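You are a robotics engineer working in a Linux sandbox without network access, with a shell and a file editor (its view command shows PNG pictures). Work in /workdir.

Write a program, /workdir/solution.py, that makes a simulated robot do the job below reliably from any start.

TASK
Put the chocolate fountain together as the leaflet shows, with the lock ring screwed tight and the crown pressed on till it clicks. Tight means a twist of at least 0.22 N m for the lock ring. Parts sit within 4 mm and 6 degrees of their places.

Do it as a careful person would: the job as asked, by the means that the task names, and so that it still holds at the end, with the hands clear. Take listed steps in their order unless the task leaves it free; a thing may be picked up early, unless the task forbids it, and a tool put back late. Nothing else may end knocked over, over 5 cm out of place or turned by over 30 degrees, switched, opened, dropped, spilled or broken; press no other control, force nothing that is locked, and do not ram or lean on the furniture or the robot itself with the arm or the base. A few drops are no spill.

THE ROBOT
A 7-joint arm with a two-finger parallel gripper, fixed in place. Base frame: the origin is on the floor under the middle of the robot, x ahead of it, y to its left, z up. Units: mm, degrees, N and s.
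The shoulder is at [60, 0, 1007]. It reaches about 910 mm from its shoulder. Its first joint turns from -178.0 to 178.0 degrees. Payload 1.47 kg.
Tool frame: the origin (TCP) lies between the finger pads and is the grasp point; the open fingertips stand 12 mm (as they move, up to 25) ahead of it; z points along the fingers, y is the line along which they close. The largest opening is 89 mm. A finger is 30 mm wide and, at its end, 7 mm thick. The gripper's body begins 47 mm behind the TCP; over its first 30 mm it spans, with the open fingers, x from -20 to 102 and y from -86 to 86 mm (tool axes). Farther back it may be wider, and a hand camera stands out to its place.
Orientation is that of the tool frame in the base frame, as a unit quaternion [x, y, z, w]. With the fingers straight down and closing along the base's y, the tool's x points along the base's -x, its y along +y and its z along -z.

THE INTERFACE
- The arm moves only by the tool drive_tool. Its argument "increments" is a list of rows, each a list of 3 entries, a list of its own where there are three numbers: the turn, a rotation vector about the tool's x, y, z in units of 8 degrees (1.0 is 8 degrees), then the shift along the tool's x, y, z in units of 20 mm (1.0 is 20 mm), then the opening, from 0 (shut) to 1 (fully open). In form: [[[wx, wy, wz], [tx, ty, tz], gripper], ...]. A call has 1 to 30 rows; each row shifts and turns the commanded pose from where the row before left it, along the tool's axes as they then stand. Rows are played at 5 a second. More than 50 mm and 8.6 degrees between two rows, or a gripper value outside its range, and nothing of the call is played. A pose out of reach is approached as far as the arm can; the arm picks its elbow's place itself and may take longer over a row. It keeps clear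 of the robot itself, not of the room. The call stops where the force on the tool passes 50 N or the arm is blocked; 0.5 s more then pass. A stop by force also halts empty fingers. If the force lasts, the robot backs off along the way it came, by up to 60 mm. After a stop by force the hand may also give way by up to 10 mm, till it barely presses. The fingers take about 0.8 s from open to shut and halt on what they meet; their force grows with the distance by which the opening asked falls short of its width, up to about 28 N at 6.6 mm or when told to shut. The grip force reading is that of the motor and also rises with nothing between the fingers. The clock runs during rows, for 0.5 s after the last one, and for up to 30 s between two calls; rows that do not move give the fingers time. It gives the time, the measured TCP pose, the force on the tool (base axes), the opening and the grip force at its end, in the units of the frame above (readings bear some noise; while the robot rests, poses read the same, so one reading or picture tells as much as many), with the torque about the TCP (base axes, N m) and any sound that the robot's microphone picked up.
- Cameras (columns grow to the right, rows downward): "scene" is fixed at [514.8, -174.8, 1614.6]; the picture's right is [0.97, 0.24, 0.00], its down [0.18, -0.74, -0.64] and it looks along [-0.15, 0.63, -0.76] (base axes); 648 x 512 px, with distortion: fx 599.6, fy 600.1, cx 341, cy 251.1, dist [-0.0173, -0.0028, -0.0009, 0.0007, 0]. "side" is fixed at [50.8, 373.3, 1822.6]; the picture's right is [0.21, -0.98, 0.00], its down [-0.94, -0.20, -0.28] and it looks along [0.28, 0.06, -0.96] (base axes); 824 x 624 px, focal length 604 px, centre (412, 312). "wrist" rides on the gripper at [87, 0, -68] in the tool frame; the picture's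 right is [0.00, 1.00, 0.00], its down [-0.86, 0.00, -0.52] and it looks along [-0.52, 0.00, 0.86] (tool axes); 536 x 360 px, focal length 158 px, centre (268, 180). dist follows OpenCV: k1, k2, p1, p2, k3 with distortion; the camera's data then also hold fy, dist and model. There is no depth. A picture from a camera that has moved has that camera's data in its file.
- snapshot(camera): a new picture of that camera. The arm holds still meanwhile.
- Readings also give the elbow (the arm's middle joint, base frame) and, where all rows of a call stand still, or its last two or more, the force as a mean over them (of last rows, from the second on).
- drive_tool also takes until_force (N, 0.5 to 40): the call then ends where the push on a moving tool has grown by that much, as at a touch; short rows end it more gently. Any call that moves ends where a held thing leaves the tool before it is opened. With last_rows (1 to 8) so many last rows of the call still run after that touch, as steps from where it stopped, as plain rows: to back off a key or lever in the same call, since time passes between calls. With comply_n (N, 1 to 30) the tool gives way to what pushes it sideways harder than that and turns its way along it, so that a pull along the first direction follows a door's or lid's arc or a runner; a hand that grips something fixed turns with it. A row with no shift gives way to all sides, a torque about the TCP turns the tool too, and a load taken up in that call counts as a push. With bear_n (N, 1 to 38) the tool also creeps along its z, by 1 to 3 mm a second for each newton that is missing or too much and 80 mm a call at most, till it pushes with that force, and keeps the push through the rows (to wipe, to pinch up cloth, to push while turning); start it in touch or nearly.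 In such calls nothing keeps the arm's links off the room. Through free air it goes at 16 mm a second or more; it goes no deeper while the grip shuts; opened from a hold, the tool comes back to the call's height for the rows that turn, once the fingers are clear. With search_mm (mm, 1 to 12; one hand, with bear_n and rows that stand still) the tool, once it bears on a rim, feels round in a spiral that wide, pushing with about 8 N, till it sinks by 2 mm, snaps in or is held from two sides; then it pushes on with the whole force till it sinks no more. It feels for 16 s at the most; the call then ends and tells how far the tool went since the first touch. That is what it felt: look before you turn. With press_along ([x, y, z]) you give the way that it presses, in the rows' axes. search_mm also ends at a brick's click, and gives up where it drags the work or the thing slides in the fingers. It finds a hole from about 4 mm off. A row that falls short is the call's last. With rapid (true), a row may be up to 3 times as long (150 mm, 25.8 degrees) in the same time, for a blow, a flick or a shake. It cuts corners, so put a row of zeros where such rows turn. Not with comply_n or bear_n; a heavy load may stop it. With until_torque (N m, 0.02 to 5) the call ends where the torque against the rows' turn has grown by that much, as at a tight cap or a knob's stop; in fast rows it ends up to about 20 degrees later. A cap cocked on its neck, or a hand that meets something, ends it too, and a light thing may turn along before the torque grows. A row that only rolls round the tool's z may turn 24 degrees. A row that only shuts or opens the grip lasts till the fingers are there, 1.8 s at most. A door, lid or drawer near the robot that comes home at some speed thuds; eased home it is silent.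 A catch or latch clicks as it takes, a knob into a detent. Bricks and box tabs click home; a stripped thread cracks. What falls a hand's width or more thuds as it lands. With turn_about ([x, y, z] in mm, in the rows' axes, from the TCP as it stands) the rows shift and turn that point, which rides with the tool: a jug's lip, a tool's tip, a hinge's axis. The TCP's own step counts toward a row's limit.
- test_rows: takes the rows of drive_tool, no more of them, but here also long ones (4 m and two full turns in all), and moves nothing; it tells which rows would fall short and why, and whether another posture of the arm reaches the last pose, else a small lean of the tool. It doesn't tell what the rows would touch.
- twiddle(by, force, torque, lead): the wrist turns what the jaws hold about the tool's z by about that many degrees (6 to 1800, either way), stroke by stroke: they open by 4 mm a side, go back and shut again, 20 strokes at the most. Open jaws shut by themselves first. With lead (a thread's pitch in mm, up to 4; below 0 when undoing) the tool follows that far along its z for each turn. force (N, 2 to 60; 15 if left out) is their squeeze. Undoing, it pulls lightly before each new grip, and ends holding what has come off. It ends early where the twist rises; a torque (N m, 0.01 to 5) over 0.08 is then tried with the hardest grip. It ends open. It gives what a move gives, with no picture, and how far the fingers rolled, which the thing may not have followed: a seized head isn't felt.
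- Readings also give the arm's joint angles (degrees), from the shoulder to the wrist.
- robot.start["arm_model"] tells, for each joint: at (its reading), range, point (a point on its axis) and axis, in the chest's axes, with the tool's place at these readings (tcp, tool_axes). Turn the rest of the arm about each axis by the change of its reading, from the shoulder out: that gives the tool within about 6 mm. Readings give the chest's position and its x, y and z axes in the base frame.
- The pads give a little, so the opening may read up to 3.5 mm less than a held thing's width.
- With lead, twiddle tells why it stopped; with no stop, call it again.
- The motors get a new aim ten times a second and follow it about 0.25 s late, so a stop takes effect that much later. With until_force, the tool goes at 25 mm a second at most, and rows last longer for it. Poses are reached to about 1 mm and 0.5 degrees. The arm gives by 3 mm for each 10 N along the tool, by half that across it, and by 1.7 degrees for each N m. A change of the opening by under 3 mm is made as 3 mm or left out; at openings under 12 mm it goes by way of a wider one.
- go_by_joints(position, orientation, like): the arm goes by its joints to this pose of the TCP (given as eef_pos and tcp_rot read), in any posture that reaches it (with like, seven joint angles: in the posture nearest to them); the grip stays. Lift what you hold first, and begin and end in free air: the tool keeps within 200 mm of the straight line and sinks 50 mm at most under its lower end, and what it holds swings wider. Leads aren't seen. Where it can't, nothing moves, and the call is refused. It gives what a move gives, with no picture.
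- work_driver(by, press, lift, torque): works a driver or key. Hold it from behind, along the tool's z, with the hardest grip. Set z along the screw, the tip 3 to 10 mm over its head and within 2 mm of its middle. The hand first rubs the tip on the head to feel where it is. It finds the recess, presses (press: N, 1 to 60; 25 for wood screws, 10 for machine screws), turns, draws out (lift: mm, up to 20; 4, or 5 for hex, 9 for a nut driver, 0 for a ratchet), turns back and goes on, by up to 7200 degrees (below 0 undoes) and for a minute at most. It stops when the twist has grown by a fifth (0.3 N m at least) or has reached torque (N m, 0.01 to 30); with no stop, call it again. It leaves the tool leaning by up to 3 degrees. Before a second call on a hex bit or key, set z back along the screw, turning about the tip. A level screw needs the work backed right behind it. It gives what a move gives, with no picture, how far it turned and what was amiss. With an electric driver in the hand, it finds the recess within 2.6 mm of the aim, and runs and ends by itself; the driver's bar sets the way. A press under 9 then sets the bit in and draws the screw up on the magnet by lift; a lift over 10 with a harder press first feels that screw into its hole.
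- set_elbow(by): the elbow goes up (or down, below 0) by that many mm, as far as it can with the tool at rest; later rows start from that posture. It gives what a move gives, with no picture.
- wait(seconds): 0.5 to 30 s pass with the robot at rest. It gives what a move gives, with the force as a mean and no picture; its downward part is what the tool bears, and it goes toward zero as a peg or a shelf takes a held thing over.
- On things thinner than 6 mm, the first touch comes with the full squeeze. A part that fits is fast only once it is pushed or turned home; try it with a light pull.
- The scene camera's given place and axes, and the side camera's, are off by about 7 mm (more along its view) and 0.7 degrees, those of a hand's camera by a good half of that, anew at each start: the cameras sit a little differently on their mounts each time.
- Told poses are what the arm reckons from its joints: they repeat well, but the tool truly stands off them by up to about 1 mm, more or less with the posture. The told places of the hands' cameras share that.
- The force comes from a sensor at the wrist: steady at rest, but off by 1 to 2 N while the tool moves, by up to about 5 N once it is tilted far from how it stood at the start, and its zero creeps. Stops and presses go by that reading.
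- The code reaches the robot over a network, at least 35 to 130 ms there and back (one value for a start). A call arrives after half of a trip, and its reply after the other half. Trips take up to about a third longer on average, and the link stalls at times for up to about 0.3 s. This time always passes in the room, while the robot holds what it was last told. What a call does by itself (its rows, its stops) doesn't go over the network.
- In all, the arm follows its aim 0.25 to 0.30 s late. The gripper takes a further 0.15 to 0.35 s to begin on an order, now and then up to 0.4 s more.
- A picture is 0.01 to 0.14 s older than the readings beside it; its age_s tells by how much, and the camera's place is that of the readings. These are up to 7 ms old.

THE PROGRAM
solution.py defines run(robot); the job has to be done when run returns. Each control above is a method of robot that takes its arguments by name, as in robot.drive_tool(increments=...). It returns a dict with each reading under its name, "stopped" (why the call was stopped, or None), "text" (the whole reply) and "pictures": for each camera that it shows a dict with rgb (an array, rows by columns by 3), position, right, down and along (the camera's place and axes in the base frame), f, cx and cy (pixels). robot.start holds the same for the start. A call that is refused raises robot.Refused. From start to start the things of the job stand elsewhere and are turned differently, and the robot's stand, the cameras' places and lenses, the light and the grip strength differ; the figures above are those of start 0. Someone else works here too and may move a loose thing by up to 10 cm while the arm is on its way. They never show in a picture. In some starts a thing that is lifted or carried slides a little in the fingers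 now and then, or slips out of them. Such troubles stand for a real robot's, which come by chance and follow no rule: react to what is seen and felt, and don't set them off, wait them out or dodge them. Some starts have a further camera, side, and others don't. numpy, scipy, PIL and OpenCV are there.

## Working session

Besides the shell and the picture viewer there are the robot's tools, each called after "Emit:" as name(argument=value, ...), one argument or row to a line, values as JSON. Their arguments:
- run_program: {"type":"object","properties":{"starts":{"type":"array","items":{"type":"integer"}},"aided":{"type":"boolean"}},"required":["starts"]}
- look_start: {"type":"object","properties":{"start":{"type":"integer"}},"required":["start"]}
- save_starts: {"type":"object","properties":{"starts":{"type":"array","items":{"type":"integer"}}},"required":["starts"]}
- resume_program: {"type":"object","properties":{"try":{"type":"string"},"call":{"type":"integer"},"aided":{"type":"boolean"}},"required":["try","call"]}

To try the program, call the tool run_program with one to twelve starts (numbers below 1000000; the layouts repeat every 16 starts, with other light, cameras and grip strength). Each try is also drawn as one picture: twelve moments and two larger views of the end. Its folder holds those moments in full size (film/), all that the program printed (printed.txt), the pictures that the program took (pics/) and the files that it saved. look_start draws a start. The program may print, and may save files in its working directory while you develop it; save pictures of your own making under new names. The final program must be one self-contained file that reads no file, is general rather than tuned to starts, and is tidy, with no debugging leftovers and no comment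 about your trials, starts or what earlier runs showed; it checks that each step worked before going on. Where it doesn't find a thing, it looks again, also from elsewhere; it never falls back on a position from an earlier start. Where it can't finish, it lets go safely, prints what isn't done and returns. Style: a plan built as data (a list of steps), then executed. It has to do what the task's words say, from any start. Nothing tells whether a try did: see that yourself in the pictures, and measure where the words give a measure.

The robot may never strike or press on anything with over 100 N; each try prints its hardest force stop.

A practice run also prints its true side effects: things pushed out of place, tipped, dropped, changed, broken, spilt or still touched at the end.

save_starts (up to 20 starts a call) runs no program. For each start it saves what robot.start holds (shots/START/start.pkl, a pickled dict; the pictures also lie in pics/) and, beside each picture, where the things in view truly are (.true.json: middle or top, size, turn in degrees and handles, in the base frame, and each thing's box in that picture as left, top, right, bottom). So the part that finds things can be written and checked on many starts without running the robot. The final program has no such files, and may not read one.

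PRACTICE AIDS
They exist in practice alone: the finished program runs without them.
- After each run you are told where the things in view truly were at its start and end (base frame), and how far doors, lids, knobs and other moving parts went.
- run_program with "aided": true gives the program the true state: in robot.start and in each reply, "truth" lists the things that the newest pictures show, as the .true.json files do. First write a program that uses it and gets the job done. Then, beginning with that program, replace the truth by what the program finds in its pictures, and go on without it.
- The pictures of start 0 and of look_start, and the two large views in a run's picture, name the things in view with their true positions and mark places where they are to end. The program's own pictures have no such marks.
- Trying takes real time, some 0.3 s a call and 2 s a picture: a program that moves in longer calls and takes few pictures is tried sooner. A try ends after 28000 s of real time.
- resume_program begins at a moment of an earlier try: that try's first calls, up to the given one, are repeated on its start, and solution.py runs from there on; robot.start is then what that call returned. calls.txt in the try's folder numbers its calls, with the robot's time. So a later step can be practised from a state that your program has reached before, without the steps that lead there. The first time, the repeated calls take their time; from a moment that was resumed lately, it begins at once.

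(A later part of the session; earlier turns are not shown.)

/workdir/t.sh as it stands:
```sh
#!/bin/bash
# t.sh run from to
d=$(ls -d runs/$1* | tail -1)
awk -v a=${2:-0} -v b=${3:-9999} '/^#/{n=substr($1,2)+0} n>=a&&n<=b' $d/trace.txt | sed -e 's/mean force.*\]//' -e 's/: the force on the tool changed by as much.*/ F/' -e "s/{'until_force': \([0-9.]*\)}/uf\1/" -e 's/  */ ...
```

```bash
cd /workdir; W=150 ./t.sh 016_start6 44 66 | grep -v test | sed 's/ T\[.*\] w/ w/'; echo; W=150 ./t.sh 016_start0 130 142 | grep -v test| sed 's/ T\[.*\] w/ w/'; echo; W=150 ./t.sh 016_start4 136 182 | grep -v "test\|snap $"| sed 's/ T\[.*\] w/ w/' | head -40
```

```text
#45 drive n9 t100.2 p[224.5,458.6,975.2] F[0.1,-0.1,-0.2] w30.0 g0.0 
#46 drive n1 t101.9 p[224.6,458.6,975.2] F[0.4,-0.2,-0.4] w78.4 g0.0 
#47 snap 
 > again lock ring 0.5196136 [224.68 459.05 759.9 ]
#48 drive n12 uf6 t108.9 p[224.2,459.1,827.0] F[0.3,-0.1,-0.2] w78.4 g0.0 
#49 snap {'lock ring': ([285.0,498.0],761.0,-45.0,0)}
 > again lock ring 0.52931845 [285.54 498.39 759.98]
#50 drive n10 t111.7 p[224.0,459.0,975.5] F[0.4,0.0,-0.2] w78.4 g0.1 
 > route lock ring 0 75.0 75.0 0.94 [12. 24. 32. 109. -16. 52. -64.]
#52 drive n5 t116.4 p[285.5,498.1,975.7] F[0.2,0.1,-0.1] w78.4 g0.0 
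#53 drive n1 t117.2 p[285.4,498.2,975.6] F[0.2,0.0,-0.2] w78.4 g0.1 
#54 snap 
 > again lock ring 0.486125 [285.52 498.02 759.84]
#55 drive n12 uf6 t124.3 p[285.4,497.9,827.1] F[0.3,0.0,0.0] w78.4 g0.1 
#56 snap 
 > again lock ring 0.28602102 [285.52 498. 760.01]
#57 drive n10 uf6 t127.2 p[285.0,498.0,789.6] F[0.1,0.1,-0.1] w78.4 g0.1 
#58 snap 
 > again lock ring 0.2711844 [400.65 529.17 760.17]
#59 drive n12 t130.4 p[285.3,497.8,975.6] F[0.0,0.1,-0.2] w78.4 g0.1 
 > route lock ring 0 75.0 75.0 1.13 [11. 24. 34. 109. -17. 52. -63.]
#61 drive n6 t135.2 p[400.9,529.3,974.9] F[0.1,0.3,-0.2] w78.4 g0.0 
#62 drive n1 t136.0 p[400.7,529.3,974.7] F[0.0,0.2,-0.2] w78.4 g0.0 
#63 snap 
 > again lock ring 0.5317693 [285.28 497.89 759.89]
 > route lock ring 0 75.0 75.0 1.02 [11. 24. 34. 109. -17. 52. -63.]
#65 drive n6 t141.0 p[285.4,497.7,975.5] F[0.3,-0.2,-0.3] w78.4 g0.1 
#66 drive n1 t141.8 p[285.5,497.8,975.5] F[0.1,-0.2,-0.3] w78.4 g0.0 

#130 snap {'tower': ([479.0,517.0],833.0,-96.0,0)}
 > placed 0.36
 > fountain [479.06 516.84 833.26] [0. 0.65 0.18 0.37]
 > STEP place the auger
 > route auger 3 0.0 0.0 2.65 [67. 17. -18. 103. 10. 31. -6.]
#132 drive n8 t282.8 p[633.7,416.0,1021.9] F[0.4,0.1,-0.1] w55.9 g0.1 
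#133 drive n1 t284.2 p[633.7,416.1,1021.9] F[0.2,0.1,0.0] w35.9 g0.0 
#134 snap 
 > again auger 0.286948 [513.79 401.46 760.72]
 > route auger 2 0.0 0.0 2.1 [65. 23. -17. 90. 9. 48. -5.]
#136 drive n6 t289.6 p[509.6,398.4,1022.1] F[-0.2,-0.3,0.0] w35.9 g0.0 
#137 drive n1 t290.4 p[509.8,398.5,1022.1] F[-0.2,-0.3,-0.3] w35.9 g0.1 
#138 snap 
 > again auger 0.35719582 [640.28 421.15 760.68]
 > route auger 3 0.0 0.0 2.57 [65. 17. -15. 103. 8. 30. -5.]
#140 drive n6 t295.9 p[634.1,417.2,1022.2] F[0.3,-0.2,-0.1] w35.9 g0.0 
#141 drive n1 t296.6 p[634.0,417.1,1022.3] F[0.2,-0.3,0.0] w35.9 g0.1 
#142 snap 
 > again auger 0.32074338 [509.11 403.97 760.76]
 > route auger 2 0.0 0.0 2.12 [67. 23. -19. 90. 10. 48. -6.]

#136 snap {'tower': ([444.0,515.0],833.0,-80.0,0)}
 > placed 0.23
 > fountain [443.24 515.26 833.22] [0. 0.68 0.26 0.28]
 > STEP place the auger
 > route auger 3 25.0 25.0 2.49 [27. 15. 25. 105. 13. 35. -38.]
#138 drive n8 t282.5 p[606.5,424.0,1022.3] F[-0.3,0.1,-0.1] w56.6 g0.0 
#139 drive n1 t283.7 p[606.4,424.1,1022.3] F[-0.2,0.0,-0.1] w36.3 g0.0 
 > again auger 0.18261288 [605.38 422.32 760.64]
 > route auger 3 25.0 25.0 2.34 [26. 15. 26. 105. 13. 35. -37.]
#142 drive n3 t288.5 p[601.6,415.4,1021.6] F[-0.2,0.1,0.0] w36.3 g0.1 
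#143 drive n1 t289.2 p[601.7,415.5,1021.6] F[-0.3,0.2,0.0] w36.3 g0.0 
 > again auger 0.21735795 [605.22 422.64 760.66]
#145 drive n6 uf6 t292.7 p[601.7,415.9,963.9] F[-0.2,0.4,0.0] w36.3 g0.0 
 > again auger 0.23130873 [609.29 429.71 760.64]
#147 drive n5 t294.4 p[601.5,416.1,1022.2] F[-0.2,0.3,0.0] w36.3 g0.1 
 > route auger 3 25.0 25.0 2.36 [26. 15. 26. 105. 13. 35. -37.]
#149 drive n3 t299.3 p[606.2,422.9,1021.7] F[-0.3,0.1,0.1] w36.3 g0.1 
#150 drive n1 t300.0 p[606.1,422.9,1021.9] F[-0.2,0.1,0.1] w36.3 g0.1 
 > again auger 0.0 None
#152 drive n1 t301.8 p[606.1,422.9,1021.9] F[-0.2,0.1,0.1] w88.9 g0.0 
#153 drive n14 t305.1 p[479.1,161.5,1027.4] F[-0.2,0.3,0.3] w88.9 g0.0 
#155 drive n8 t307.4 p[579.2,18.7,1026.5] F[-0.1,0.3,0.2] w88.9 g0.0 
#157 drive n10 t310.2 p[549.6,272.0,1026.6] F[-0.3,-0.1,0.1] w88.9 g0.1 
#159 drive n8 t312.4 p[432.8,302.5,1027.1] F[0.2,0.2,0.0] w88.9 g0.1 
#161 drive n7 t314.4 p[288.7,352.2,1027.3] F[0.0,0.2,-0.1] w88.9 g0.1 
#163 drive n7 t316.4 p[184.3,464.3,1027.7] F[-0.2,0.1,0.1] w88.9 g0.2 
#165 drive n8 t318.6 p[108.7,558.5,1027.0] F[-0.2,0.1,-0.1] w88.9 g0.1 
#167 drive n10 t321.6 p[-135.0,482.7,1027.5] F[0.0,0.1,-0.2] w88.9 g0.1 
#169 drive n8 t323.9 p[36.3,449.8,1027.7] F[-0.1,0.1,-0.3] w88.9 g0.0 
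 > again auger 0.4920054 [609.44 430.27 761.5 ]
 > route auger 3 25.0 25.0 2.95 [38. 14. 13. 105. 18. 36. -41.]
#172 drive n22 t332.1 p[606.7,423.0,1021.7] F[-0.2,0.2,0.0] w88.9 g0.1 
#173 drive n1 t333.4 p[606.5,423.1,1021.6] F[-0.2,0.2,-0.1] w36.3 g0.0 
 > again auger 0.1848314 [606.17 423.14 761.48]
 > route auger 3 25.0 25.0 2.34 [37. 14. 14. 105. 18. 35. -41.]
#176 drive n3 t337.7 p[602.4,417.1,1022.3] F[-0.1,0.2,0.0] w36.3 g0.0 
#177 drive n1 t338.5 p[602.5,417.1,1022.3] F[-0.1,0.2,0.0] w36.3 g0.0 
 > again auger 0.25894755 [605. 421.98 761.53]
#179 drive n6 uf6 t341.9 p[601.5,415.1,963.9] F[-0.1,0.2,0.2] w36.3 g0.1 
 > again auger 0.21526584 [606.37 422.18 761.58]
```

```bash
cd /workdir && wc -l src/*.py && cat src/a_head.py src/b_parts.py
```

```text
   73 src/a_head.py
  142 src/b_parts.py
  205 src/c_vision.py
  163 src/d_arm.py
   79 src/e_plan.py
  156 src/f_scene.py
   76 src/g_route.py
  252 src/h_job.py
 1146 total
"""Puts the chocolate fountain together in the order of its leaflet.

Every part is a body of revolution, so the hand camera finds it by fitting its circular edges:
on the table, between the fingers and on the fountain.  PLAN lists the steps and run() executes
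them.  Lengths are in mm, angles in degrees, forces in N; a pose is a 4 x 4 matrix.
"""
from dataclasses import dataclass
from itertools import product

import cv2
import numpy as np
from numpy.linalg import inv, norm
from scipy.spatial.transform import Rotation

UP = np.array([0.0, 0.0, 1.0])


class Trouble(Exception):
    """A step did not go as it should."""


# ---------------------------------------------------------------------------------- geometry

def pose(shift=(0, 0, 0), turn=(0, 0, 0)):
    """The pose, or stack of poses, with this position and this rotation vector."""
    shift, turn = np.broadcast_arrays(np.asarray(shift, float), np.asarray(turn, float))
    result = np.zeros(shift.shape[:-1] + (4, 4))
    matrices = Rotation.from_rotvec(np.radians(turn).reshape(-1, 3)).as_matrix()
    result[..., :3, :3] = matrices.reshape(shift.shape + (3,))
    result[..., :3, 3] = shift
    result[..., 3, 3] = 1
    return result


def place_of(frame):
    return frame[..., :3, 3]


def turn_of(frame):
    vectors = Rotation.from_matrix(frame[..., :3, :3].reshape(-1, 3, 3)).as_rotvec(degrees=True)
    return vectors.reshape(frame.shape[:-2] + (3,))


def carry(frame, points):
    """Points given in a frame, in the axes that the frame is given in."""
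    return np.asarray(points) @ np.swapaxes(frame[..., :3, :3], -1, -2) + frame[..., None, :3, 3]


def raised(frame, height):
    return pose(np.multiply.outer(height, UP)) @ frame


def spin(angle):
    return pose(turn=np.multiply.outer(angle, UP))


def wrapped(angle):
    return (angle + 180) % 360 - 180


def heading(vector):
    return np.degrees(np.arctan2(vector[..., 1], vector[..., 0]))


def lean_of(frame):
    return np.degrees(np.arccos(np.clip(frame[2, 2], -1, 1)))


def hand_pose(tilt=0.0, roll=0.0):
    """Fingers down with the camera toward +x; tilt swings the fingertips toward +x."""
    return pose(turn=(180, 0, 0)) @ pose(turn=(0, tilt, 0)) @ pose(turn=(roll, 0, 0))


# ------------------------------------------------------------------------ parts and gripper

@dataclass(frozen=True, eq=False)
class Part:
    """A body of revolution about its z axis, with its foot at z = 0."""

    name: str
    outline: tuple      # corners (radius, z) of its cross-section
    circles: tuple      # those (radius, z) that show as edges in a picture
    flanks: tuple = ()  # cylinders (radius, from z, to z) whose sides show as edges

    @property
    def radius(self):
        return max(r for r, _ in self.outline)

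    @property
    def height(self):
        return max(z for _, z in self.outline)

    def hides(self, points, eye):
        """Which of the points this body hides from the eye."""
        corner = np.array(self.outline, float)
        r0, z0 = corner.T
        dr, dz = (np.roll(corner, -1, 0) - corner).T
        dz = np.where(dz == 0, 0.01, dz)
        ray = eye - points
        length = norm(ray, axis=1, keepdims=True)
        ray = ray / length
        wall, widening = r0 + dr / dz * (points[:, 2:] - z0), dr / dz * ray[:, 2:]
        a = (ray[:, :2] ** 2).sum(1)[:, None] - widening ** 2
        b = (ray[:, :2] * points[:, :2]).sum(1)[:, None] - wall * widening
        c = (points[:, :2] ** 2).sum(1)[:, None] - wall ** 2
        with np.errstate(invalid="ignore", divide="ignore"):
            along = (np.multiply.outer([-1, 1], np.sqrt(b * b - a * c)) - b) / a
            share = (points[:, 2:] + along * ray[:, 2:] - z0) / dz
        return ((along > 1.2) & (along < length) & (share >= 0) & (share <= 1)).any((0, 2))

    def edges(self, eye):
        """Points on the edges that the eye sees, and the edges' directions there."""
        points, ways = [], []
        for r, z in self.circles:
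            angle = np.linspace(0, 2 * np.pi, int(10 * r ** 0.5), endpoint=False)
            points.append(np.c_[r * np.cos(angle), r * np.sin(angle), z + 0 * angle])
            ways.append(np.c_[-np.sin(angle), np.cos(angle), 0 * angle])
        for (r, low, high), side in product(self.flanks, (-1, 1)):
            if norm(eye[:2]) > r + 10:
                angle = np.arctan2(eye[1], eye[0]) + side * np.arccos(r / norm(eye[:2]))
                z = np.arange(low, high, 2.5 * norm(eye - high * UP) / norm(eye[:2]))[:, None]
                points.append([r * np.cos(angle), r * np.sin(angle), 0] + z * UP)
                ways.append(UP + 0 * z)
        points, ways = np.vstack(points), np.vstack(ways)
        seen = ~self.hides(points, eye)
        return points[seen], ways[seen]

    def distance(self, points):
        """How far points are from the surface."""
        corner = np.array(self.outline, float)
        side = np.roll(corner, -1, 0) - corner
        offset = np.stack([norm(points[..., :2], axis=-1), points[..., 2]], -1)[..., None, :] - corner
        share = np.clip((offset * side).sum(-1) / (side * side).sum(-1), 0, 1)
        return norm(offset - share[..., None] * side, axis=-1).min(-1)


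def tier(name, bore, radius):
    collar = bore + 3.5
    return Part(name,
                ((bore, 17), (radius - 3, 0), (radius, 0), (radius, 2), (collar, 20), (collar, 32),
                 (bore, 32)),
                ((radius, 1.7), (collar, 32), (bore, 32), (bore, 17)))


BASE = Part("base",
            ((0, 0), (65, 0), (65, 7), (62, 50), (57, 58), (16, 58), (16, 76), (13, 76), (13, 95),
             (11, 98), (7, 98), (5, 96), (5, 84), (0, 84)),
            ((57.3, 58.4), (12.2, 96.5), (15.5, 76.5)),
            ((16, 60, 75), (13, 78, 95)))
BASIN = Part("basin",
             ((16.75, 0), (40, 0), (85, 15), (90.5, 42), (87.5, 42), (81.75, 17.5), (16.75, 3)),
             ((90.8, 42), (87.3, 42), (81.6, 17.7), (16.6, 3)))
RING = Part("lock ring",
            ((17, 0), (27, 0), (27, 16), (17, 16)),
            ((26.75, 15.7), (16.8, 15.6), (26.5, 0), (16.8, 0.5)))
TOWER = Part("tower",
             ((13.5, 0), (25, 0), (25, 38), (22, 38), (22, 68), (19, 68), (19, 98), (16, 98),
              (16, 134), (13.5, 134)),
             ((13.7, 134), (16, 134), (25, 0), (24.8, 38)),
             ((25, 3, 36), (22, 40, 66), (19, 70, 96), (16, 100, 132)))
AUGER = Part("auger",
             ((0, 0), (4, 0), (4, 20), (12, 20), (12, 112), (4, 112), (4, 130), (5.8, 134), (5.8, 157),
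              (4, 160), (0, 160)),
             ((4.2, 160),),
             ((5.8, 134, 156), (4, 118, 130), (12, 50, 112)))
CUP = Part("auger's cup", ((0, 0), (16, 0), (16, 40), (0, 40)), ((16, 0), (14.3, 40)), ((16, 3, 38),))
AUGER_IN_CUP = Part("auger", CUP.outline[:3] + ((12, 40),) + AUGER.outline[4:],
                    AUGER.circles + CUP.circles, AUGER.flanks[:2] + CUP.flanks)
LARGE_TIER = tier("large tier", 22.5, 63)
MEDIUM_TIER = tier("medium tier", 19.5, 53)
SMALL_TIER = tier("small tier", 16.5, 43)
CROWN = Part("crown",
             ((16.5, 0), (19.5, 0), (19.5, 12), (27, 27), (24.5, 27), (15.5, 13.5), (6.3, 13.5),
              (6.3, 10), (16.5, 10)),
             ((27, 27), (24.5, 27), (15.5, 13.5), (6.3, 13.5), (19.5, 0)))
PARTS = (BASE, BASIN, LARGE_TIER, MEDIUM_TIER, SMALL_TIER, RING, CROWN, TOWER, AUGER)

TABLE_HEIGHT = 755.0  # nominal; the survey measures it
TRAY_FLOOR = 6.0      # above the table
FULL_OPENING = 88.8


def fingertip(width):
    """How far ahead of the TCP the fingers end at this opening: they swing on 55 mm links."""
    return np.sqrt(55 ** 2 - (width / 2 - 8.94) ** 2) - 30.04


def gripper_boxes(width):
    """Corners of boxes round what the hand camera sees of the gripper, in the tool's frame."""
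    y, z = width / 2, fingertip(width)
    spans = [((-15, 15), (y, y + 8), (z - 40, z)),
             ((-15, 15), (y + 1, y + 33), (z - 68, z - 42)),
             ((-12, 12), (y + 20, 88), (-90, z - 50)),
             ((-21, 21), (0, 55), (-80, -47))]
    return [np.array(list(product(*span))) * (1, side, 1) for span in spans for side in (-1, 1)]


# Edges of the open gripper that stand out against the room: (from, to) in the tool's frame.
GRIPPER_EDGES = (((-15, 44.85, -22), (-15, 44.85, 7)),
                 ((-10, 45.2, 12), (10, 45.2, 12)),
                 ((14.5, 46.5, 11.3), (14.5, 50, 11.3)),
                 ((15, 52, -1), (15, 52, 8)))


def hand_spheres(width):
    """Spheres (x, y, z, radius) that cover fingers, knuckles, body and camera."""
    y, z = width / 2, fingertip(width)
    paired = np.array([(9, y + 3, z - 6, 7), (-9, y + 3, z - 6, 7), (0, y + 3, z - 25, 13),
                       (0, y + 17, z - 50, 16), (0, y / 3 + 54, -62, 18), (0, 28, -72, 25),
                       (0, 18, -110, 38)])
    single = [(0, 0, -160, 45), (0, 0, -205, 45), (0, 0, -247, 48), (-42, 0, -110, 30),
              (87, 0, -68, 19), (60, 0, -100, 10)]
    return np.vstack([paired, paired * (1, -1, 1, 1), single])
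```

```bash
cd /workdir && cat src/c_vision.py
```

```text
# ------------------------------------------------------------------------------------ vision

def camera_pose(picture):
    axes = np.transpose([picture["right"], picture["down"], picture["along"]])
    return pose(picture["position"], Rotation.from_matrix(axes).as_rotvec(degrees=True))


class View:
    """A picture of the hand camera, with the tool's pose and the camera's pose on the tool."""

    def __init__(self, picture, tool, mount, width, held=()):
        self.tool, self.mount, self.held = tool, mount, held
        self.focal = picture["f"]
        self.centre = np.array([picture["cx"], picture["cy"]]) - 0.5
        self.rgb = picture["rgb"]
        tones = cv2.GaussianBlur(np.sqrt(self.rgb.astype(np.float32) + 8), (0, 0), 0.5)
        self.slopes = [cv2.Scharr(tones, -1, 1, 0) / 32, cv2.Scharr(tones, -1, 0, 1) / 32]
        self.blind = np.zeros(self.rgb.shape[:2], np.uint8)
        for box in gripper_boxes(width):
            corners = self.pixels(carry(inv(mount), box)).round().astype(np.int32)
            cv2.fillConvexPoly(self.blind, cv2.convexHull(corners), 1)
        self.blind = cv2.dilate(self.blind, np.ones((5, 5)), borderValue=1)

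    @property
    def camera(self):
        return self.tool @ self.mount

    def pixels(self, points):
        return points[..., :2] / np.maximum(points[..., 2:], 5) * self.focal + self.centre

    def project(self, frame, points, ways):
        """Pixels and normals of edge points, whose frame is given in the camera's axes."""
        pixels = self.pixels(carry(frame, points))
        way = self.pixels(carry(frame, points + 0.1 * ways)) - pixels
        return pixels, way[..., ::-1] * (-1, 1) / (norm(way, axis=-1, keepdims=True) + 1e-9)

    def read(self, image, pixels, outside=0):
        shape = pixels.shape[:-1] + image.shape[2:]
        if pixels.size == 0:
            return np.zeros(shape)
        grid = pixels.reshape(-1, *pixels.shape[-2:]).astype(np.float32)
        return cv2.remap(image, grid, None, cv2.INTER_LINEAR, borderValue=outside).reshape(shape)

    def shows(self, pixels):
        return self.read(self.blind, pixels, outside=1) == 0

    def contrast(self, pixels, normals, strictness=1):
        """How much faster the colour changes along the normals than across them."""
        du, dv = (self.read(slope, pixels) for slope in self.slopes)
        nu, nv = normals[..., :1].astype(np.float32), normals[..., 1:].astype(np.float32)
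        along, across = (np.sqrt(np.einsum("...i,...i", d, d)) for d in (du * nu + dv * nv, du * nv - dv * nu))
        return along - strictness * across

    def evidence(self, pixels, normals):
        """From -1 to 1 for each edge point: how clearly the picture has that edge."""
        contrast = self.contrast(pixels, normals, strictness=1.7)
        return contrast / (np.abs(contrast) + 0.6)

    def nearest_edges(self, pixels, normals, reach):
        """How far along each normal the picture has an edge, and how far to trust it."""
        offsets = np.arange(-reach - 0.5, reach + 0.6, 0.5)
        contrast = self.contrast(pixels[:, None] + offsets[:, None] * normals[:, None], normals[:, None])
        left, middle, right = contrast[:, :-2], contrast[:, 1:-1], contrast[:, 2:]
        peaks = np.where((middle >= left) & (middle > right), np.maximum(middle, 0), 0)
        pick = np.arange(len(pixels)), (peaks * np.exp(-(offsets[1:-1] / reach) ** 2)).argmax(1)
        bend = np.maximum(2 * middle[pick] - left[pick] - right[pick], 1e-6)
        fine = np.clip(0.25 * (right[pick] - left[pick]) / bend, -0.25, 0.25)
        return offsets[1:-1][pick[1]] + fine, peaks[pick] ** 2 / (peaks[pick] ** 2 + 0.15 ** 2)

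    def edges_of(self, part, frame, others=()):
        """The edge points of a part at this pose that neither others nor the gripper hide."""
        eye = place_of(self.camera)
        points, ways = part.edges(carry(inv(frame), [eye])[0])
        world = carry(frame, points)
        seen = self.shows(self.pixels(carry(inv(self.camera), world)))
        for other, where in [*others, *self.held]:
            if other is not part:
                seen &= ~other.hides(carry(inv(where), world), carry(inv(where), [eye])[0])
        return points[seen], ways[seen]


def fit(sights, spread, reaches=(2.5, 1.5, 1.5, 1.0)):
    """The small corrections that lay model edges on the pictures' edges.

    A sight is (view, points, ways, frame), where frame(corrections) gives the points' frame in
    the camera's axes.  Each correction is held toward zero with its spread.
    """
    spread = np.asarray(spread, float)
    sights = [sight for sight in sights if len(sight[1]) >= 5]
    values = np.zeros(len(spread))
    for reach in reaches if sights else ():
        slopes, offsets, trusts = [], [], []
        for view, points, ways, frame in sights:
            pixels, normals = view.project(frame(values), points, ways)
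            nudged = view.pixels(carry(frame(values + 0.01 * np.eye(len(values))), points))
            offset, trust = view.nearest_edges(pixels, normals, reach)
            slopes.append(((nudged - pixels) * normals).sum(-1).T / 0.01)
            offsets.append(offset)
            trusts.append(trust)
        slope, offset, trust = np.vstack(slopes), np.hstack(offsets), np.hstack(trusts)
        change = np.zeros(len(spread))
        for scale in (reach, reach / 2, reach / 3):
            weighted = slope.T * (2 * trust / (1 + ((offset - slope @ change) / scale) ** 2))
            change = np.linalg.solve(weighted @ slope + np.diag(spread ** -2),
                                     weighted @ offset - values / spread ** 2)
        values = values + change
    return values


def likeness(part, frame, views, others=()):
    """How well the pictures bear out that the part is at this pose: about 0 if not at all."""
    total, count = 0.0, 0.1 * len(views) * len(part.edges(np.array([100, 0, 300]))[0])
    for view in views:
        points, ways = view.edges_of(part, frame, others)
        if len(points):
            total += view.evidence(*view.project(inv(view.camera) @ frame, points, ways)).sum()
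            count += len(points)
    return total / count


def refine(things, views, pivot, spread, others=(), reaches=(2.5, 1.5, 1.5, 1.0)):
    """The small motion that brings things, (part, pose) each, to where the pictures show them.

    spread holds the likely shifts along and turns about the axes of the pivot.
    """
    def motion(values):
        return pivot @ pose(values[..., :3], values[..., 3:]) @ inv(pivot)

    def sight(view, part, frame):
        return (view, *view.edges_of(part, frame, others),
                lambda values: inv(view.camera) @ motion(values) @ frame)

    return motion(fit([sight(view, *thing) for view in views for thing in things], spread, reaches))


def track(part, frame, view, pivot, spread, others=()):
    """The pose and likeness of a part that may have moved by a few times the spread."""
    points, ways = view.edges_of(part, frame, others)
    if len(points) < 5:
        return frame, 0.0
    trials = np.random.default_rng(0).normal(size=(1500, 6)) * spread * np.linspace(0.5, 3, 1500)[:, None]
    starts = pivot @ pose(trials[:, :3], trials[:, 3:]) @ inv(pivot) @ frame
    scores = view.evidence(*view.project(inv(view.camera) @ starts, points, ways)).sum(1)
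    matches = []
    for start in [frame, *starts[np.argsort(-scores)[:4]]]:
        found = refine([(part, start)], [view], pivot, spread, others) @ start
        matches.append((found, likeness(part, found, [view], others)))
    best = max(matches, key=lambda match: match[1])
    return best if best[1] > matches[0][1] + 0.05 else matches[0]


def likely_spots(part, views, middle, extent, step, count):
    """The feet of the best matches for an upright part within the extent around a point."""
    offsets = np.arange(-extent, extent + step / 2, step)
    grid = np.stack(np.meshgrid(offsets, offsets, [0]), -1).reshape(-1, 3)
    spots = middle + grid[norm(grid, axis=1) <= extent]
    total, seen = np.zeros(len(spots)), np.full(len(spots), 8.0 * len(views))
    for view in views:
        to_eye = place_of(view.camera) - spots
        zones = (norm(to_eye[:, :2], axis=1) // 30).astype(int)
        middles = view.pixels(carry(inv(view.camera), spots + UP * part.height / 2))
        in_view = (np.abs(middles - view.centre) < view.centre).all(1)
        for zone in np.unique(zones[in_view]):
            chosen = np.flatnonzero(in_view & (zones == zone))
            points, ways = part.edges(np.array([30 * zone + 15, 0, to_eye[0, 2]]))
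            few = np.linspace(0, len(points) - 1, 48).astype(int)
            frames = inv(view.camera) @ pose(spots[chosen]) @ spin(heading(to_eye[chosen]))
            pixels, normals = view.project(*(a.astype(np.float32) for a in (frames, points[few], ways[few])))
            shown = view.shows(pixels)
            total[chosen] += (shown * view.evidence(pixels, normals)).sum(1)
            seen[chosen] += shown.sum(1)
    scores, best = total / seen, []
    while len(best) < count and scores.max() > 0:
        best.append(spots[scores.argmax()])
        scores[norm(spots - best[-1], axis=1) < 3 * step] = 0
    return best


def find(part, views, middle, extent, others=(), taken=()):
    """The pose and likeness of the best match for an upright part, clear of the things taken."""
    matches = [(None, 0.0)]
    step, count = (3.5, 15) if extent > 200 else (2.0, 5) if extent > 20 else (0.7, 2)
    for spot in likely_spots(part, views, middle, extent, step, count):
        if all(norm((spot - place_of(where))[:2]) > other.radius + part.radius / 2 for other, where in taken):
            frame = pose(spot)
            frame = refine([(part, frame)], views, frame, (3, 3, 0.7, 0.01, 0.01, 0.01), others) @ frame
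            matches.append((frame, likeness(part, frame, views, others)))
    return max(matches, key=lambda match: match[1])


def gripper_edges():
    share = np.linspace(0, 1, 10)[:, None]
    ends = [np.array(edge) * (1, side, 1) for edge in GRIPPER_EDGES for side in (-1, 1)]
    return (np.vstack([a + share * (b - a) for a, b in ends]),
            np.vstack([0 * share + (b - a) / norm(b - a) for a, b in ends]))


def mount_from_fingers(views):
    """The camera's pose on the tool, shifted till the open fingers lie where the views show them."""
    offsets = np.arange(-14, 14.1, 1.0)
    mounts = views[0].mount @ pose(list(product(offsets, repeat=3)))
    scores = sum(view.evidence(*view.project(inv(mounts), *gripper_edges())).sum(1) for view in views)
    return mounts[scores.argmax()]
```

```bash
cd /workdir && cat src/d_arm.py src/e_plan.py src/f_scene.py
```

```text
# --------------------------------------------------------------------------------------- arm

class Chain:
    """The arm's kinematics, for stacks of postures."""

    def __init__(self, start):
        model = start["arm_model"]
        chest = pose(start["chest position"])
        chest[:3, :3] = np.transpose(start["chest axes"])
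        self.zero = np.array(model["at"])
        self.limits = np.array(model["range"])
        self.points = carry(chest, model["point"])
        self.axes = np.array(model["axis"]) @ chest[:3, :3].T
        tool_turn = Rotation.from_matrix(np.transpose(model["tool_axes"])).as_rotvec(degrees=True)
        self.tool = chest @ pose(model["tcp"], tool_turn)
        self.shoulder = self.points[0]

    def forward(self, joints):
        """The tool's pose, and a point and the direction of each joint's axis."""
        links = pose(turn=(joints - self.zero)[..., None] * self.axes)
        links[..., :3, 3] = self.points - (links[..., :3, :3] @ self.points[..., None])[..., 0]
        for i in range(1, 7):
            links[..., i, :, :] = links[..., i - 1, :, :] @ links[..., i, :, :]
        points = (links[..., :3, :3] @ self.points[..., None])[..., 0] + place_of(links)
        axes = (links[..., :3, :3] @ self.axes[..., None])[..., 0]
        return links[..., 6, :, :] @ self.tool, points, axes

    def follow(self, joints, target):
        """The postures that least joint motion leads to on a short way to the target poses."""
        for _ in range(3):
            tool, points, axes = self.forward(joints)
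            levers = np.cross(axes, place_of(tool)[:, None] - points) / 300
            jacobian = np.concatenate([levers, axes], -1)
            error = np.concatenate([np.degrees((place_of(target) - place_of(tool)) / 300),
                                    turn_of(target @ inv(tool))], -1)
            normal = jacobian.transpose(0, 2, 1) @ jacobian + 1e-3 * np.eye(6)
            joints = joints + (jacobian @ np.linalg.solve(normal, error[..., None]))[..., 0]
        return joints

    def bearing(self, point):
        return heading(point - self.shoulder)

    def radius(self, point):
        return norm((point - self.shoulder)[..., :2], axis=-1)

    def point_at(self, radius, bearing, height):
        angle = np.radians(bearing)
        return np.stack(np.broadcast_arrays(self.shoulder[0] + radius * np.cos(angle),
                                            self.shoulder[1] + radius * np.sin(angle), height), -1)

    def between(self, first, last, share):
        """The tool part of the way between two poses, on an arc round the shoulder.

        The camera never passes between the hand and the shoulder, where the last joint ends.
        """
        stances, leans = [], []
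        for tool in (first, last):
            point, facing = place_of(tool), heading(tool[..., :3, 1]) + 90
            bearing = self.bearing(point)
            stances.append(np.stack([self.radius(point), bearing, point[..., 2],
                                     wrapped(facing - bearing)], -1))
            leans.append(spin(-facing) @ pose(turn=turn_of(tool)))
        radius, bearing, height, swing = np.moveaxis(
            (1 - share) * stances[0] + share * stances[1], -1, 0)
        lean = leans[0] @ pose(turn=share * turn_of(inv(leans[0]) @ leans[1]))
        return pose(self.point_at(radius, bearing, height)) @ spin(bearing + swing) @ lean


class Arm:
    """Moves the tool, and keeps its newest readings and the pose that it was last told."""

    def __init__(self, robot):
        self.robot = robot
        self.chain = Chain(robot.start)
        self.heard = ""
        self.note(robot.start)
        self.opening = min(self.width / FULL_OPENING, 1.0)

    def note(self, reply):
        turn = Rotation.from_quat(reply["tcp_rot"]).as_rotvec(degrees=True)
        self.told = self.tool = pose(reply["eef_pos"], turn)
        self.joints = np.array(reply["joint angles"])
        self.force = np.array(reply["ft_force"])
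        self.torque = np.array(reply["wrist_torque"])
        self.width = reply["width"]
        self.heard += str(reply.get("heard") or "")
        return reply

    @property
    def swing(self):
        """How far the camera is turned to the left of straight out from the shoulder."""
        return wrapped(heading(self.tool[:3, 1]) + 90 - self.chain.bearing(place_of(self.tool)))

    def rows(self, poses):
        """The rows that lead through the poses.  The robot takes shifts in tenths of a mm."""
        here, rows = self.told, []
        for target in poses:
            step = inv(here) @ target
            shift, turn = place_of(step).round(1), turn_of(step).round(2)
            here = here @ pose(shift, turn)
            rows.append([(turn / 8).tolist(), (shift / 20).tolist(), self.opening])
        return rows

    def drive(self, poses, **options):
        """Plays one row for each pose; returns why the robot stopped short, if it did."""
        for i in range(0, len(poses), 30):
            batch = poses[i:i + 30]
            stopped = self.note(self.robot.drive_tool(increments=self.rows(batch), **options))["stopped"]
            if stopped:
                return stopped
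            lag = inv(batch[-1]) @ self.tool
            if "bear_n" not in options:
                if norm(place_of(lag)) > 15 or norm(turn_of(lag)) > 4:
                    return "the arm fell short of its aim"
                share = 0.2 if norm(self.force) < 3.5 else 0.0
                self.told = batch[-1] @ pose(share * place_of(lag), share * turn_of(lag))
        return None

    def line(self, target, step=20.0, **options):
        """Moves straight to the target, by so many mm a row, and settles there."""
        change = inv(self.told) @ target
        shift, turn = place_of(change), turn_of(change)
        count = int(max(norm(shift) / step, norm(turn) / 6)) + 1
        shares = np.minimum(np.arange(1, count + 3)[:, None] / count, 1)
        return self.drive(list(self.told @ pose(shares * shift, shares * turn)), **options)

    def travel(self, *targets):
        """Moves through free air by way of the targets, and makes sure that it got there."""
        poses = []
        for first, last in zip([self.told, *targets], targets):
            samples = np.array([self.chain.between(first, last, s) for s in np.linspace(0, 1, 9)])
            steps = inv(samples[:-1]) @ samples[1:]
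            rows = max(norm(place_of(steps), axis=1).max() / 35, norm(turn_of(steps), axis=1).max() / 8)
            count = int(8 * rows) + 1
            poses += [self.chain.between(first, last, (i + 1) / count) for i in range(count)]
        stopped = self.drive(poses + poses[-1:] * 2)
        if stopped:
            raise Trouble(stopped)

    def roll(self, angle, step, pitch=0.0, **options):
        """Turns the tool about its z by so many degrees a row, following a thread of this pitch."""
        angles = np.linspace(0, angle, int(np.ceil(abs(angle) / step)) + 1)[1:]
        return self.drive([self.told @ raised(spin(a), pitch * a / 360) for a in angles], **options)

    def feel_for_hole(self, force):
        """Bears down and feels round in a spiral till what is held sinks in."""
        down = -self.tool[2, :3]
        return self.drive([self.told] * 2, bear_n=force, search_mm=4, press_along=down.tolist())

    def unfold(self, target, bearing, swing):
        """Goes to a pose by the joints, into the plain posture with the elbow up."""
        orientation = Rotation.from_matrix(target[:3, :3]).as_quat().tolist()
        self.note(self.robot.go_by_joints(position=place_of(target).tolist(), orientation=orientation,
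                                          like=[float(bearing), -20, 0, 120, 0, 50, -float(swing)]))

    def grip(self, width):
        self.opening = min(width / FULL_OPENING, 1.0)
        self.drive([self.told])

    def reaches(self, poses):
        return "fall short" not in self.robot.test_rows(increments=self.rows(poses))["text"]


# -------------------------------------------------------------------------------------- plan

@dataclass(frozen=True)
class Grip:
    """How the fingers take a part."""

    width: float            # of the part between the pads
    spot: tuple             # (radius, z) of the point of the part that lies midway between them
    tilts: tuple            # of the hand, to choose from
    pad: tuple = (0, 10)    # where the spot lies on the pads: (x, distance from the fingertips)
    roll: float = 0.0       # slope of the gripped wall

    @property
    def opening(self):
        return self.width + 24

    @property
    def contact(self):
        """The spot, in the tool's frame."""
        return pose((self.pad[0], 0, fingertip(self.width) - self.pad[1]))

    def holds(self):
        """The poses of the tool, in the part's frame, to choose from."""
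        radius, z = self.spot
        return np.array([pose((0, side * radius, z)) @ hand_pose(tilt, -side * self.roll) @ inv(self.contact)
                         for tilt in self.tilts for side in ((-1, 1) if radius else (1,))])


@dataclass(frozen=True)
class Step:
    """One thing that the leaflet asks for."""

    action: str             # place, screw or press
    part: Part
    grip: Grip
    onto: Part              # the part that it is lined up with
    seat: float             # height of its foot over the table when the step is done
    slack: float            # any higher than this over its seat, it has caught on something
    stops: tuple = ()       # heights over the seat at which it is looked at and lined up
    mouth: float = 0.0      # z of the place on the part that has to be in line

    def __str__(self):
        return f"{self.action} the {self.part.name}"


def collar_grip(width, tilt):
    """A tier is held by its collar with the pads' corners, the hand tilted to let the tower pass."""
    return Grip(width, (0, 21.5), (tilt,), pad=(-15, 1))


RING_GRIP = Grip(54, (0, 8), (0, 12, 24), pad=(0, 0.5))

PLAN = [
    Step("place", BASIN, Grip(5.6, (86.5, 32), (0,), roll=16.5), BASE, 58, 8, stops=(90, 60)),
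    Step("place", RING, RING_GRIP, BASE, 71, 3, stops=(46, 15)),
    Step("screw", RING, RING_GRIP, BASE, 62, 3),
    Step("place", TOWER, Grip(32, (0, 118), (0, 10, 20, 30)), BASE, 78, 7, stops=(70, 28)),
    Step("place", AUGER, Grip(12, (0, 144), (0, 10, 20, 30)), TOWER, 82, 6, stops=(150, 118), mouth=20),
    Step("place", LARGE_TIER, collar_grip(52, 63), TOWER, 98, 7, stops=(160, 106, 38), mouth=17),
    Step("place", MEDIUM_TIER, collar_grip(46, 50), TOWER, 130, 7, stops=(128, 74, 38), mouth=17),
    Step("place", SMALL_TIER, collar_grip(40, 45), TOWER, 162, 7, stops=(96, 42), mouth=17),
    Step("place", CROWN, Grip(54, (0, 26.5), (0, 10, 20)), TOWER, 203.5, 4.5, stops=(52, 17)),
    Step("press", CROWN, Grip(41, (0, 27), (0, 15), pad=(0, 0)), TOWER, 202, 3),
]

THREAD_PITCH = 3.0
TIGHT = 0.3         # N m that the lock ring has to bear, safely more than the task asks
STROKE_END = 75.0   # how far the camera swings to either side while the hand screws
FOUND = 0.15        # least likeness of a part that is really there
ATTEMPTS = 5

LOOKS_LIKE = {AUGER: AUGER_IN_CUP}

# Viewpoints for finding the parts: (bearing from the middle of the work, distance from the
# shoulder, swing of the camera from straight out, tilt).
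SWEEP = [(-36, 450, -50, 30), (-55, 520, -30, 25), (-28, 560, 0, 25), (-18, 480, 35, 20), (0, 420, 0, 35),
         (18, 480, -35, 20), (28, 560, 0, 25), (55, 520, 30, 25), (36, 450, 50, 30)]


# ------------------------------------------------------------------------------------- scene

class Scene:
    """Where the loose parts and the fountain are, as last seen by the hand camera."""

    def __init__(self, robot, arm):
        self.robot, self.arm = robot, arm
        self.mount = inv(arm.tool) @ camera_pose(robot.start["pictures"]["wrist"])
        self.table = TABLE_HEIGHT
        self.places = {}
        self.built = [BASE]
        self.in_hand = {}
        overview = robot.start["pictures"]["scene"]
        distance = (self.table - overview["position"][2]) / overview["along"][2]
        self.bearing = arm.chain.bearing(overview["position"] + distance * overview["along"])

    def look(self):
        picture = self.robot.snapshot(camera="wrist")["pictures"]["wrist"]
        held = [(part, self.arm.tool @ frame) for part, frame in self.in_hand.items()]
        return View(picture, self.arm.tool, self.mount, self.arm.width, held)

    def things(self, but=None):
        return [(part, frame) for part, frame in self.places.items() if part is not but]

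    def fountain(self):
        return [(part, self.places[part]) for part in self.built]

    def top(self, but=None):
        """The height of the tallest thing."""
        return max((frame[2, 3] + part.height for part, frame in self.things(but)), default=0)

    def seat(self, step):
        """The pose that the step's part has when it is home."""
        axis = carry(self.places[step.onto], [step.onto.height * UP])[0]
        return pose((*axis[:2], self.places[BASE][2, 3] + step.seat))

    def viewpoint(self, offset, radius, swing, tilt):
        height = max(self.table + 255, self.top() + 60 + sum(part.height for part in self.in_hand))
        bearing = self.bearing + offset
        return pose(self.arm.chain.point_at(radius, bearing, height)) @ spin(bearing + swing) @ hand_pose(tilt)

    def sweep(self, viewpoints):
        views = []
        for viewpoint in viewpoints:
            self.arm.travel(self.viewpoint(*viewpoint))
            views.append(self.look())
        return views

    def survey(self):
        """Finds all parts, and from them where the camera sits on the hand."""
        offset, _, swing, _ = SWEEP[0]
        self.arm.unfold(raised(self.viewpoint(*SWEEP[0]), 50), self.bearing + offset, swing)
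        for aside in (0, 12, -12):
            views = self.sweep([(offset + aside, *rest) for offset, *rest in SWEEP])
            self.remount(views, mount_from_fingers(views))
            for _ in range(2):
                self.search([part for part in PARTS if part not in self.places], views)
                self.calibrate(views)
            missing = [part.name for part in PARTS if part not in self.places]
            if not missing:
                return
        raise Trouble("not found: " + ", ".join(missing))

    def remount(self, views, mount):
        self.mount = mount
        for view in views:
            view.mount = mount

    def search(self, parts, views):
        """Looks for the parts all over the table."""
        for part in parts:
            height = self.table + (0 if part is BASE else TRAY_FLOOR)
            middle = self.arm.chain.point_at(500, self.bearing, height)
            others = self.things(but=part)
            frame, score = find(LOOKS_LIKE.get(part, part), views, middle, 650, others, others)
            dbg("search", part.name, score, None if frame is None else place_of(frame))
            if score > FOUND:
                self.places[part] = pose((*frame[:2, 3], height))

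    def calibrate(self, views):
        """Fits the camera's mount, the table's height and the parts' places to all views at once."""
        things = self.things()
        spread = ([(3, 3, 3), (0.6, 0.6, 0.6), (0.3, 0.3, 0.3), (0.01, 0.01, 5)]
                  + [(0.3, 0.3, 0.3)] * len(views) + [(5, 5, 0.1)] * len(things))

        def unpack(values):
            blocks = np.moveaxis(values.reshape(*values.shape[:-1], -1, 3), -2, 0)
            shift, turn, finger_error, table, *rest = blocks
            return (self.mount @ pose(shift, turn), finger_error, rest[:len(views)],
                    [table + move for move in rest[len(views):]])

        def part_frame(values, i, k):
            mount, _, arm_errors, moves = unpack(values)
            return inv(views[i].tool @ mount) @ pose(moves[k] - arm_errors[i]) @ things[k][1]

        def finger_frame(values):
            mount, finger_error, _, _ = unpack(values)
            return inv(mount) @ pose(finger_error)

        sights = [(view, *gripper_edges(), finger_frame) for view in views]
        for (i, view), (k, (part, frame)) in product(enumerate(views), enumerate(things)):
            edges = view.edges_of(LOOKS_LIKE.get(part, part), frame, self.things(but=part))
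            sights.append((view, *edges, lambda values, i=i, k=k: part_frame(values, i, k)))
        mount, _, _, moves = unpack(fit(sights, np.ravel(spread)))
        self.remount(views, mount)
        for (part, frame), move in zip(things, moves):
            self.places[part] = pose(move) @ frame
            self.table += move[2] / len(things)
        dbg("calibrated", place_of(mount), "table", self.table)

    def find_again(self, part, views):
        """Updates where a part stands; returns how far it has moved, or None if it isn't near."""
        before, others = self.places[part], self.things(but=part)
        moving = self.built if part in self.built else [part]
        others = [(other, frame) for other, frame in others if other not in moving]
        matches = [find(LOOKS_LIKE.get(part, part), views, place_of(before), 5, others)]
        if matches[0][1] < 2 * FOUND:
            matches.append(find(LOOKS_LIKE.get(part, part), views, place_of(before), 130, others, others))
        frame, score = max(matches, key=lambda match: match[1])
        dbg("again", part.name, score, None if frame is None else place_of(frame))
        if score < FOUND:
            return None
        for other in moving:
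            self.places[other] = frame @ inv(before) @ self.places[other]
        return norm(place_of(frame - before))

    def seek(self, part):
        """Looks for a part from all round, near its last place and then all over the table."""
        views = self.sweep(SWEEP)
        if part not in self.places or self.find_again(part, views) is None:
            if part not in self.built:
                self.places.pop(part, None)
                self.search([part], views)
            if part in self.built or part not in self.places:
                raise Trouble(f"the {part.name} is not to be seen")

    @property
    def landmark(self):
        """The part that shows best where the fountain stands."""
        return BASIN if BASIN in self.built else BASE

    def follow_fountain(self, view, target):
        """Updates where the fountain stands, the target part in particular; False if it has gone."""
        others = self.things()
        motion = refine(self.fountain(), [view], self.places[BASE], (0.7, 0.7, 0.3, 0.01, 0.01, 0.01), others)
        dbg("fountain", place_of(motion @ self.places[target]), np.array([likeness(p, motion @ f, [view], others) for p, f in self.fountain()]))
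        if max(likeness(part, motion @ frame, [view], others) for part, frame in self.fountain()) < FOUND:
            return False
        for part in self.built:
            self.places[part] = motion @ self.places[part]
        frame = self.places[target]
        self.places[target] = refine([(target, frame)], [view], frame, (0.3, 0.3, 0.01, 0.01, 0.01, 0.01),
                                     others, reaches=(1.5, 1.0)) @ frame
        return True
```

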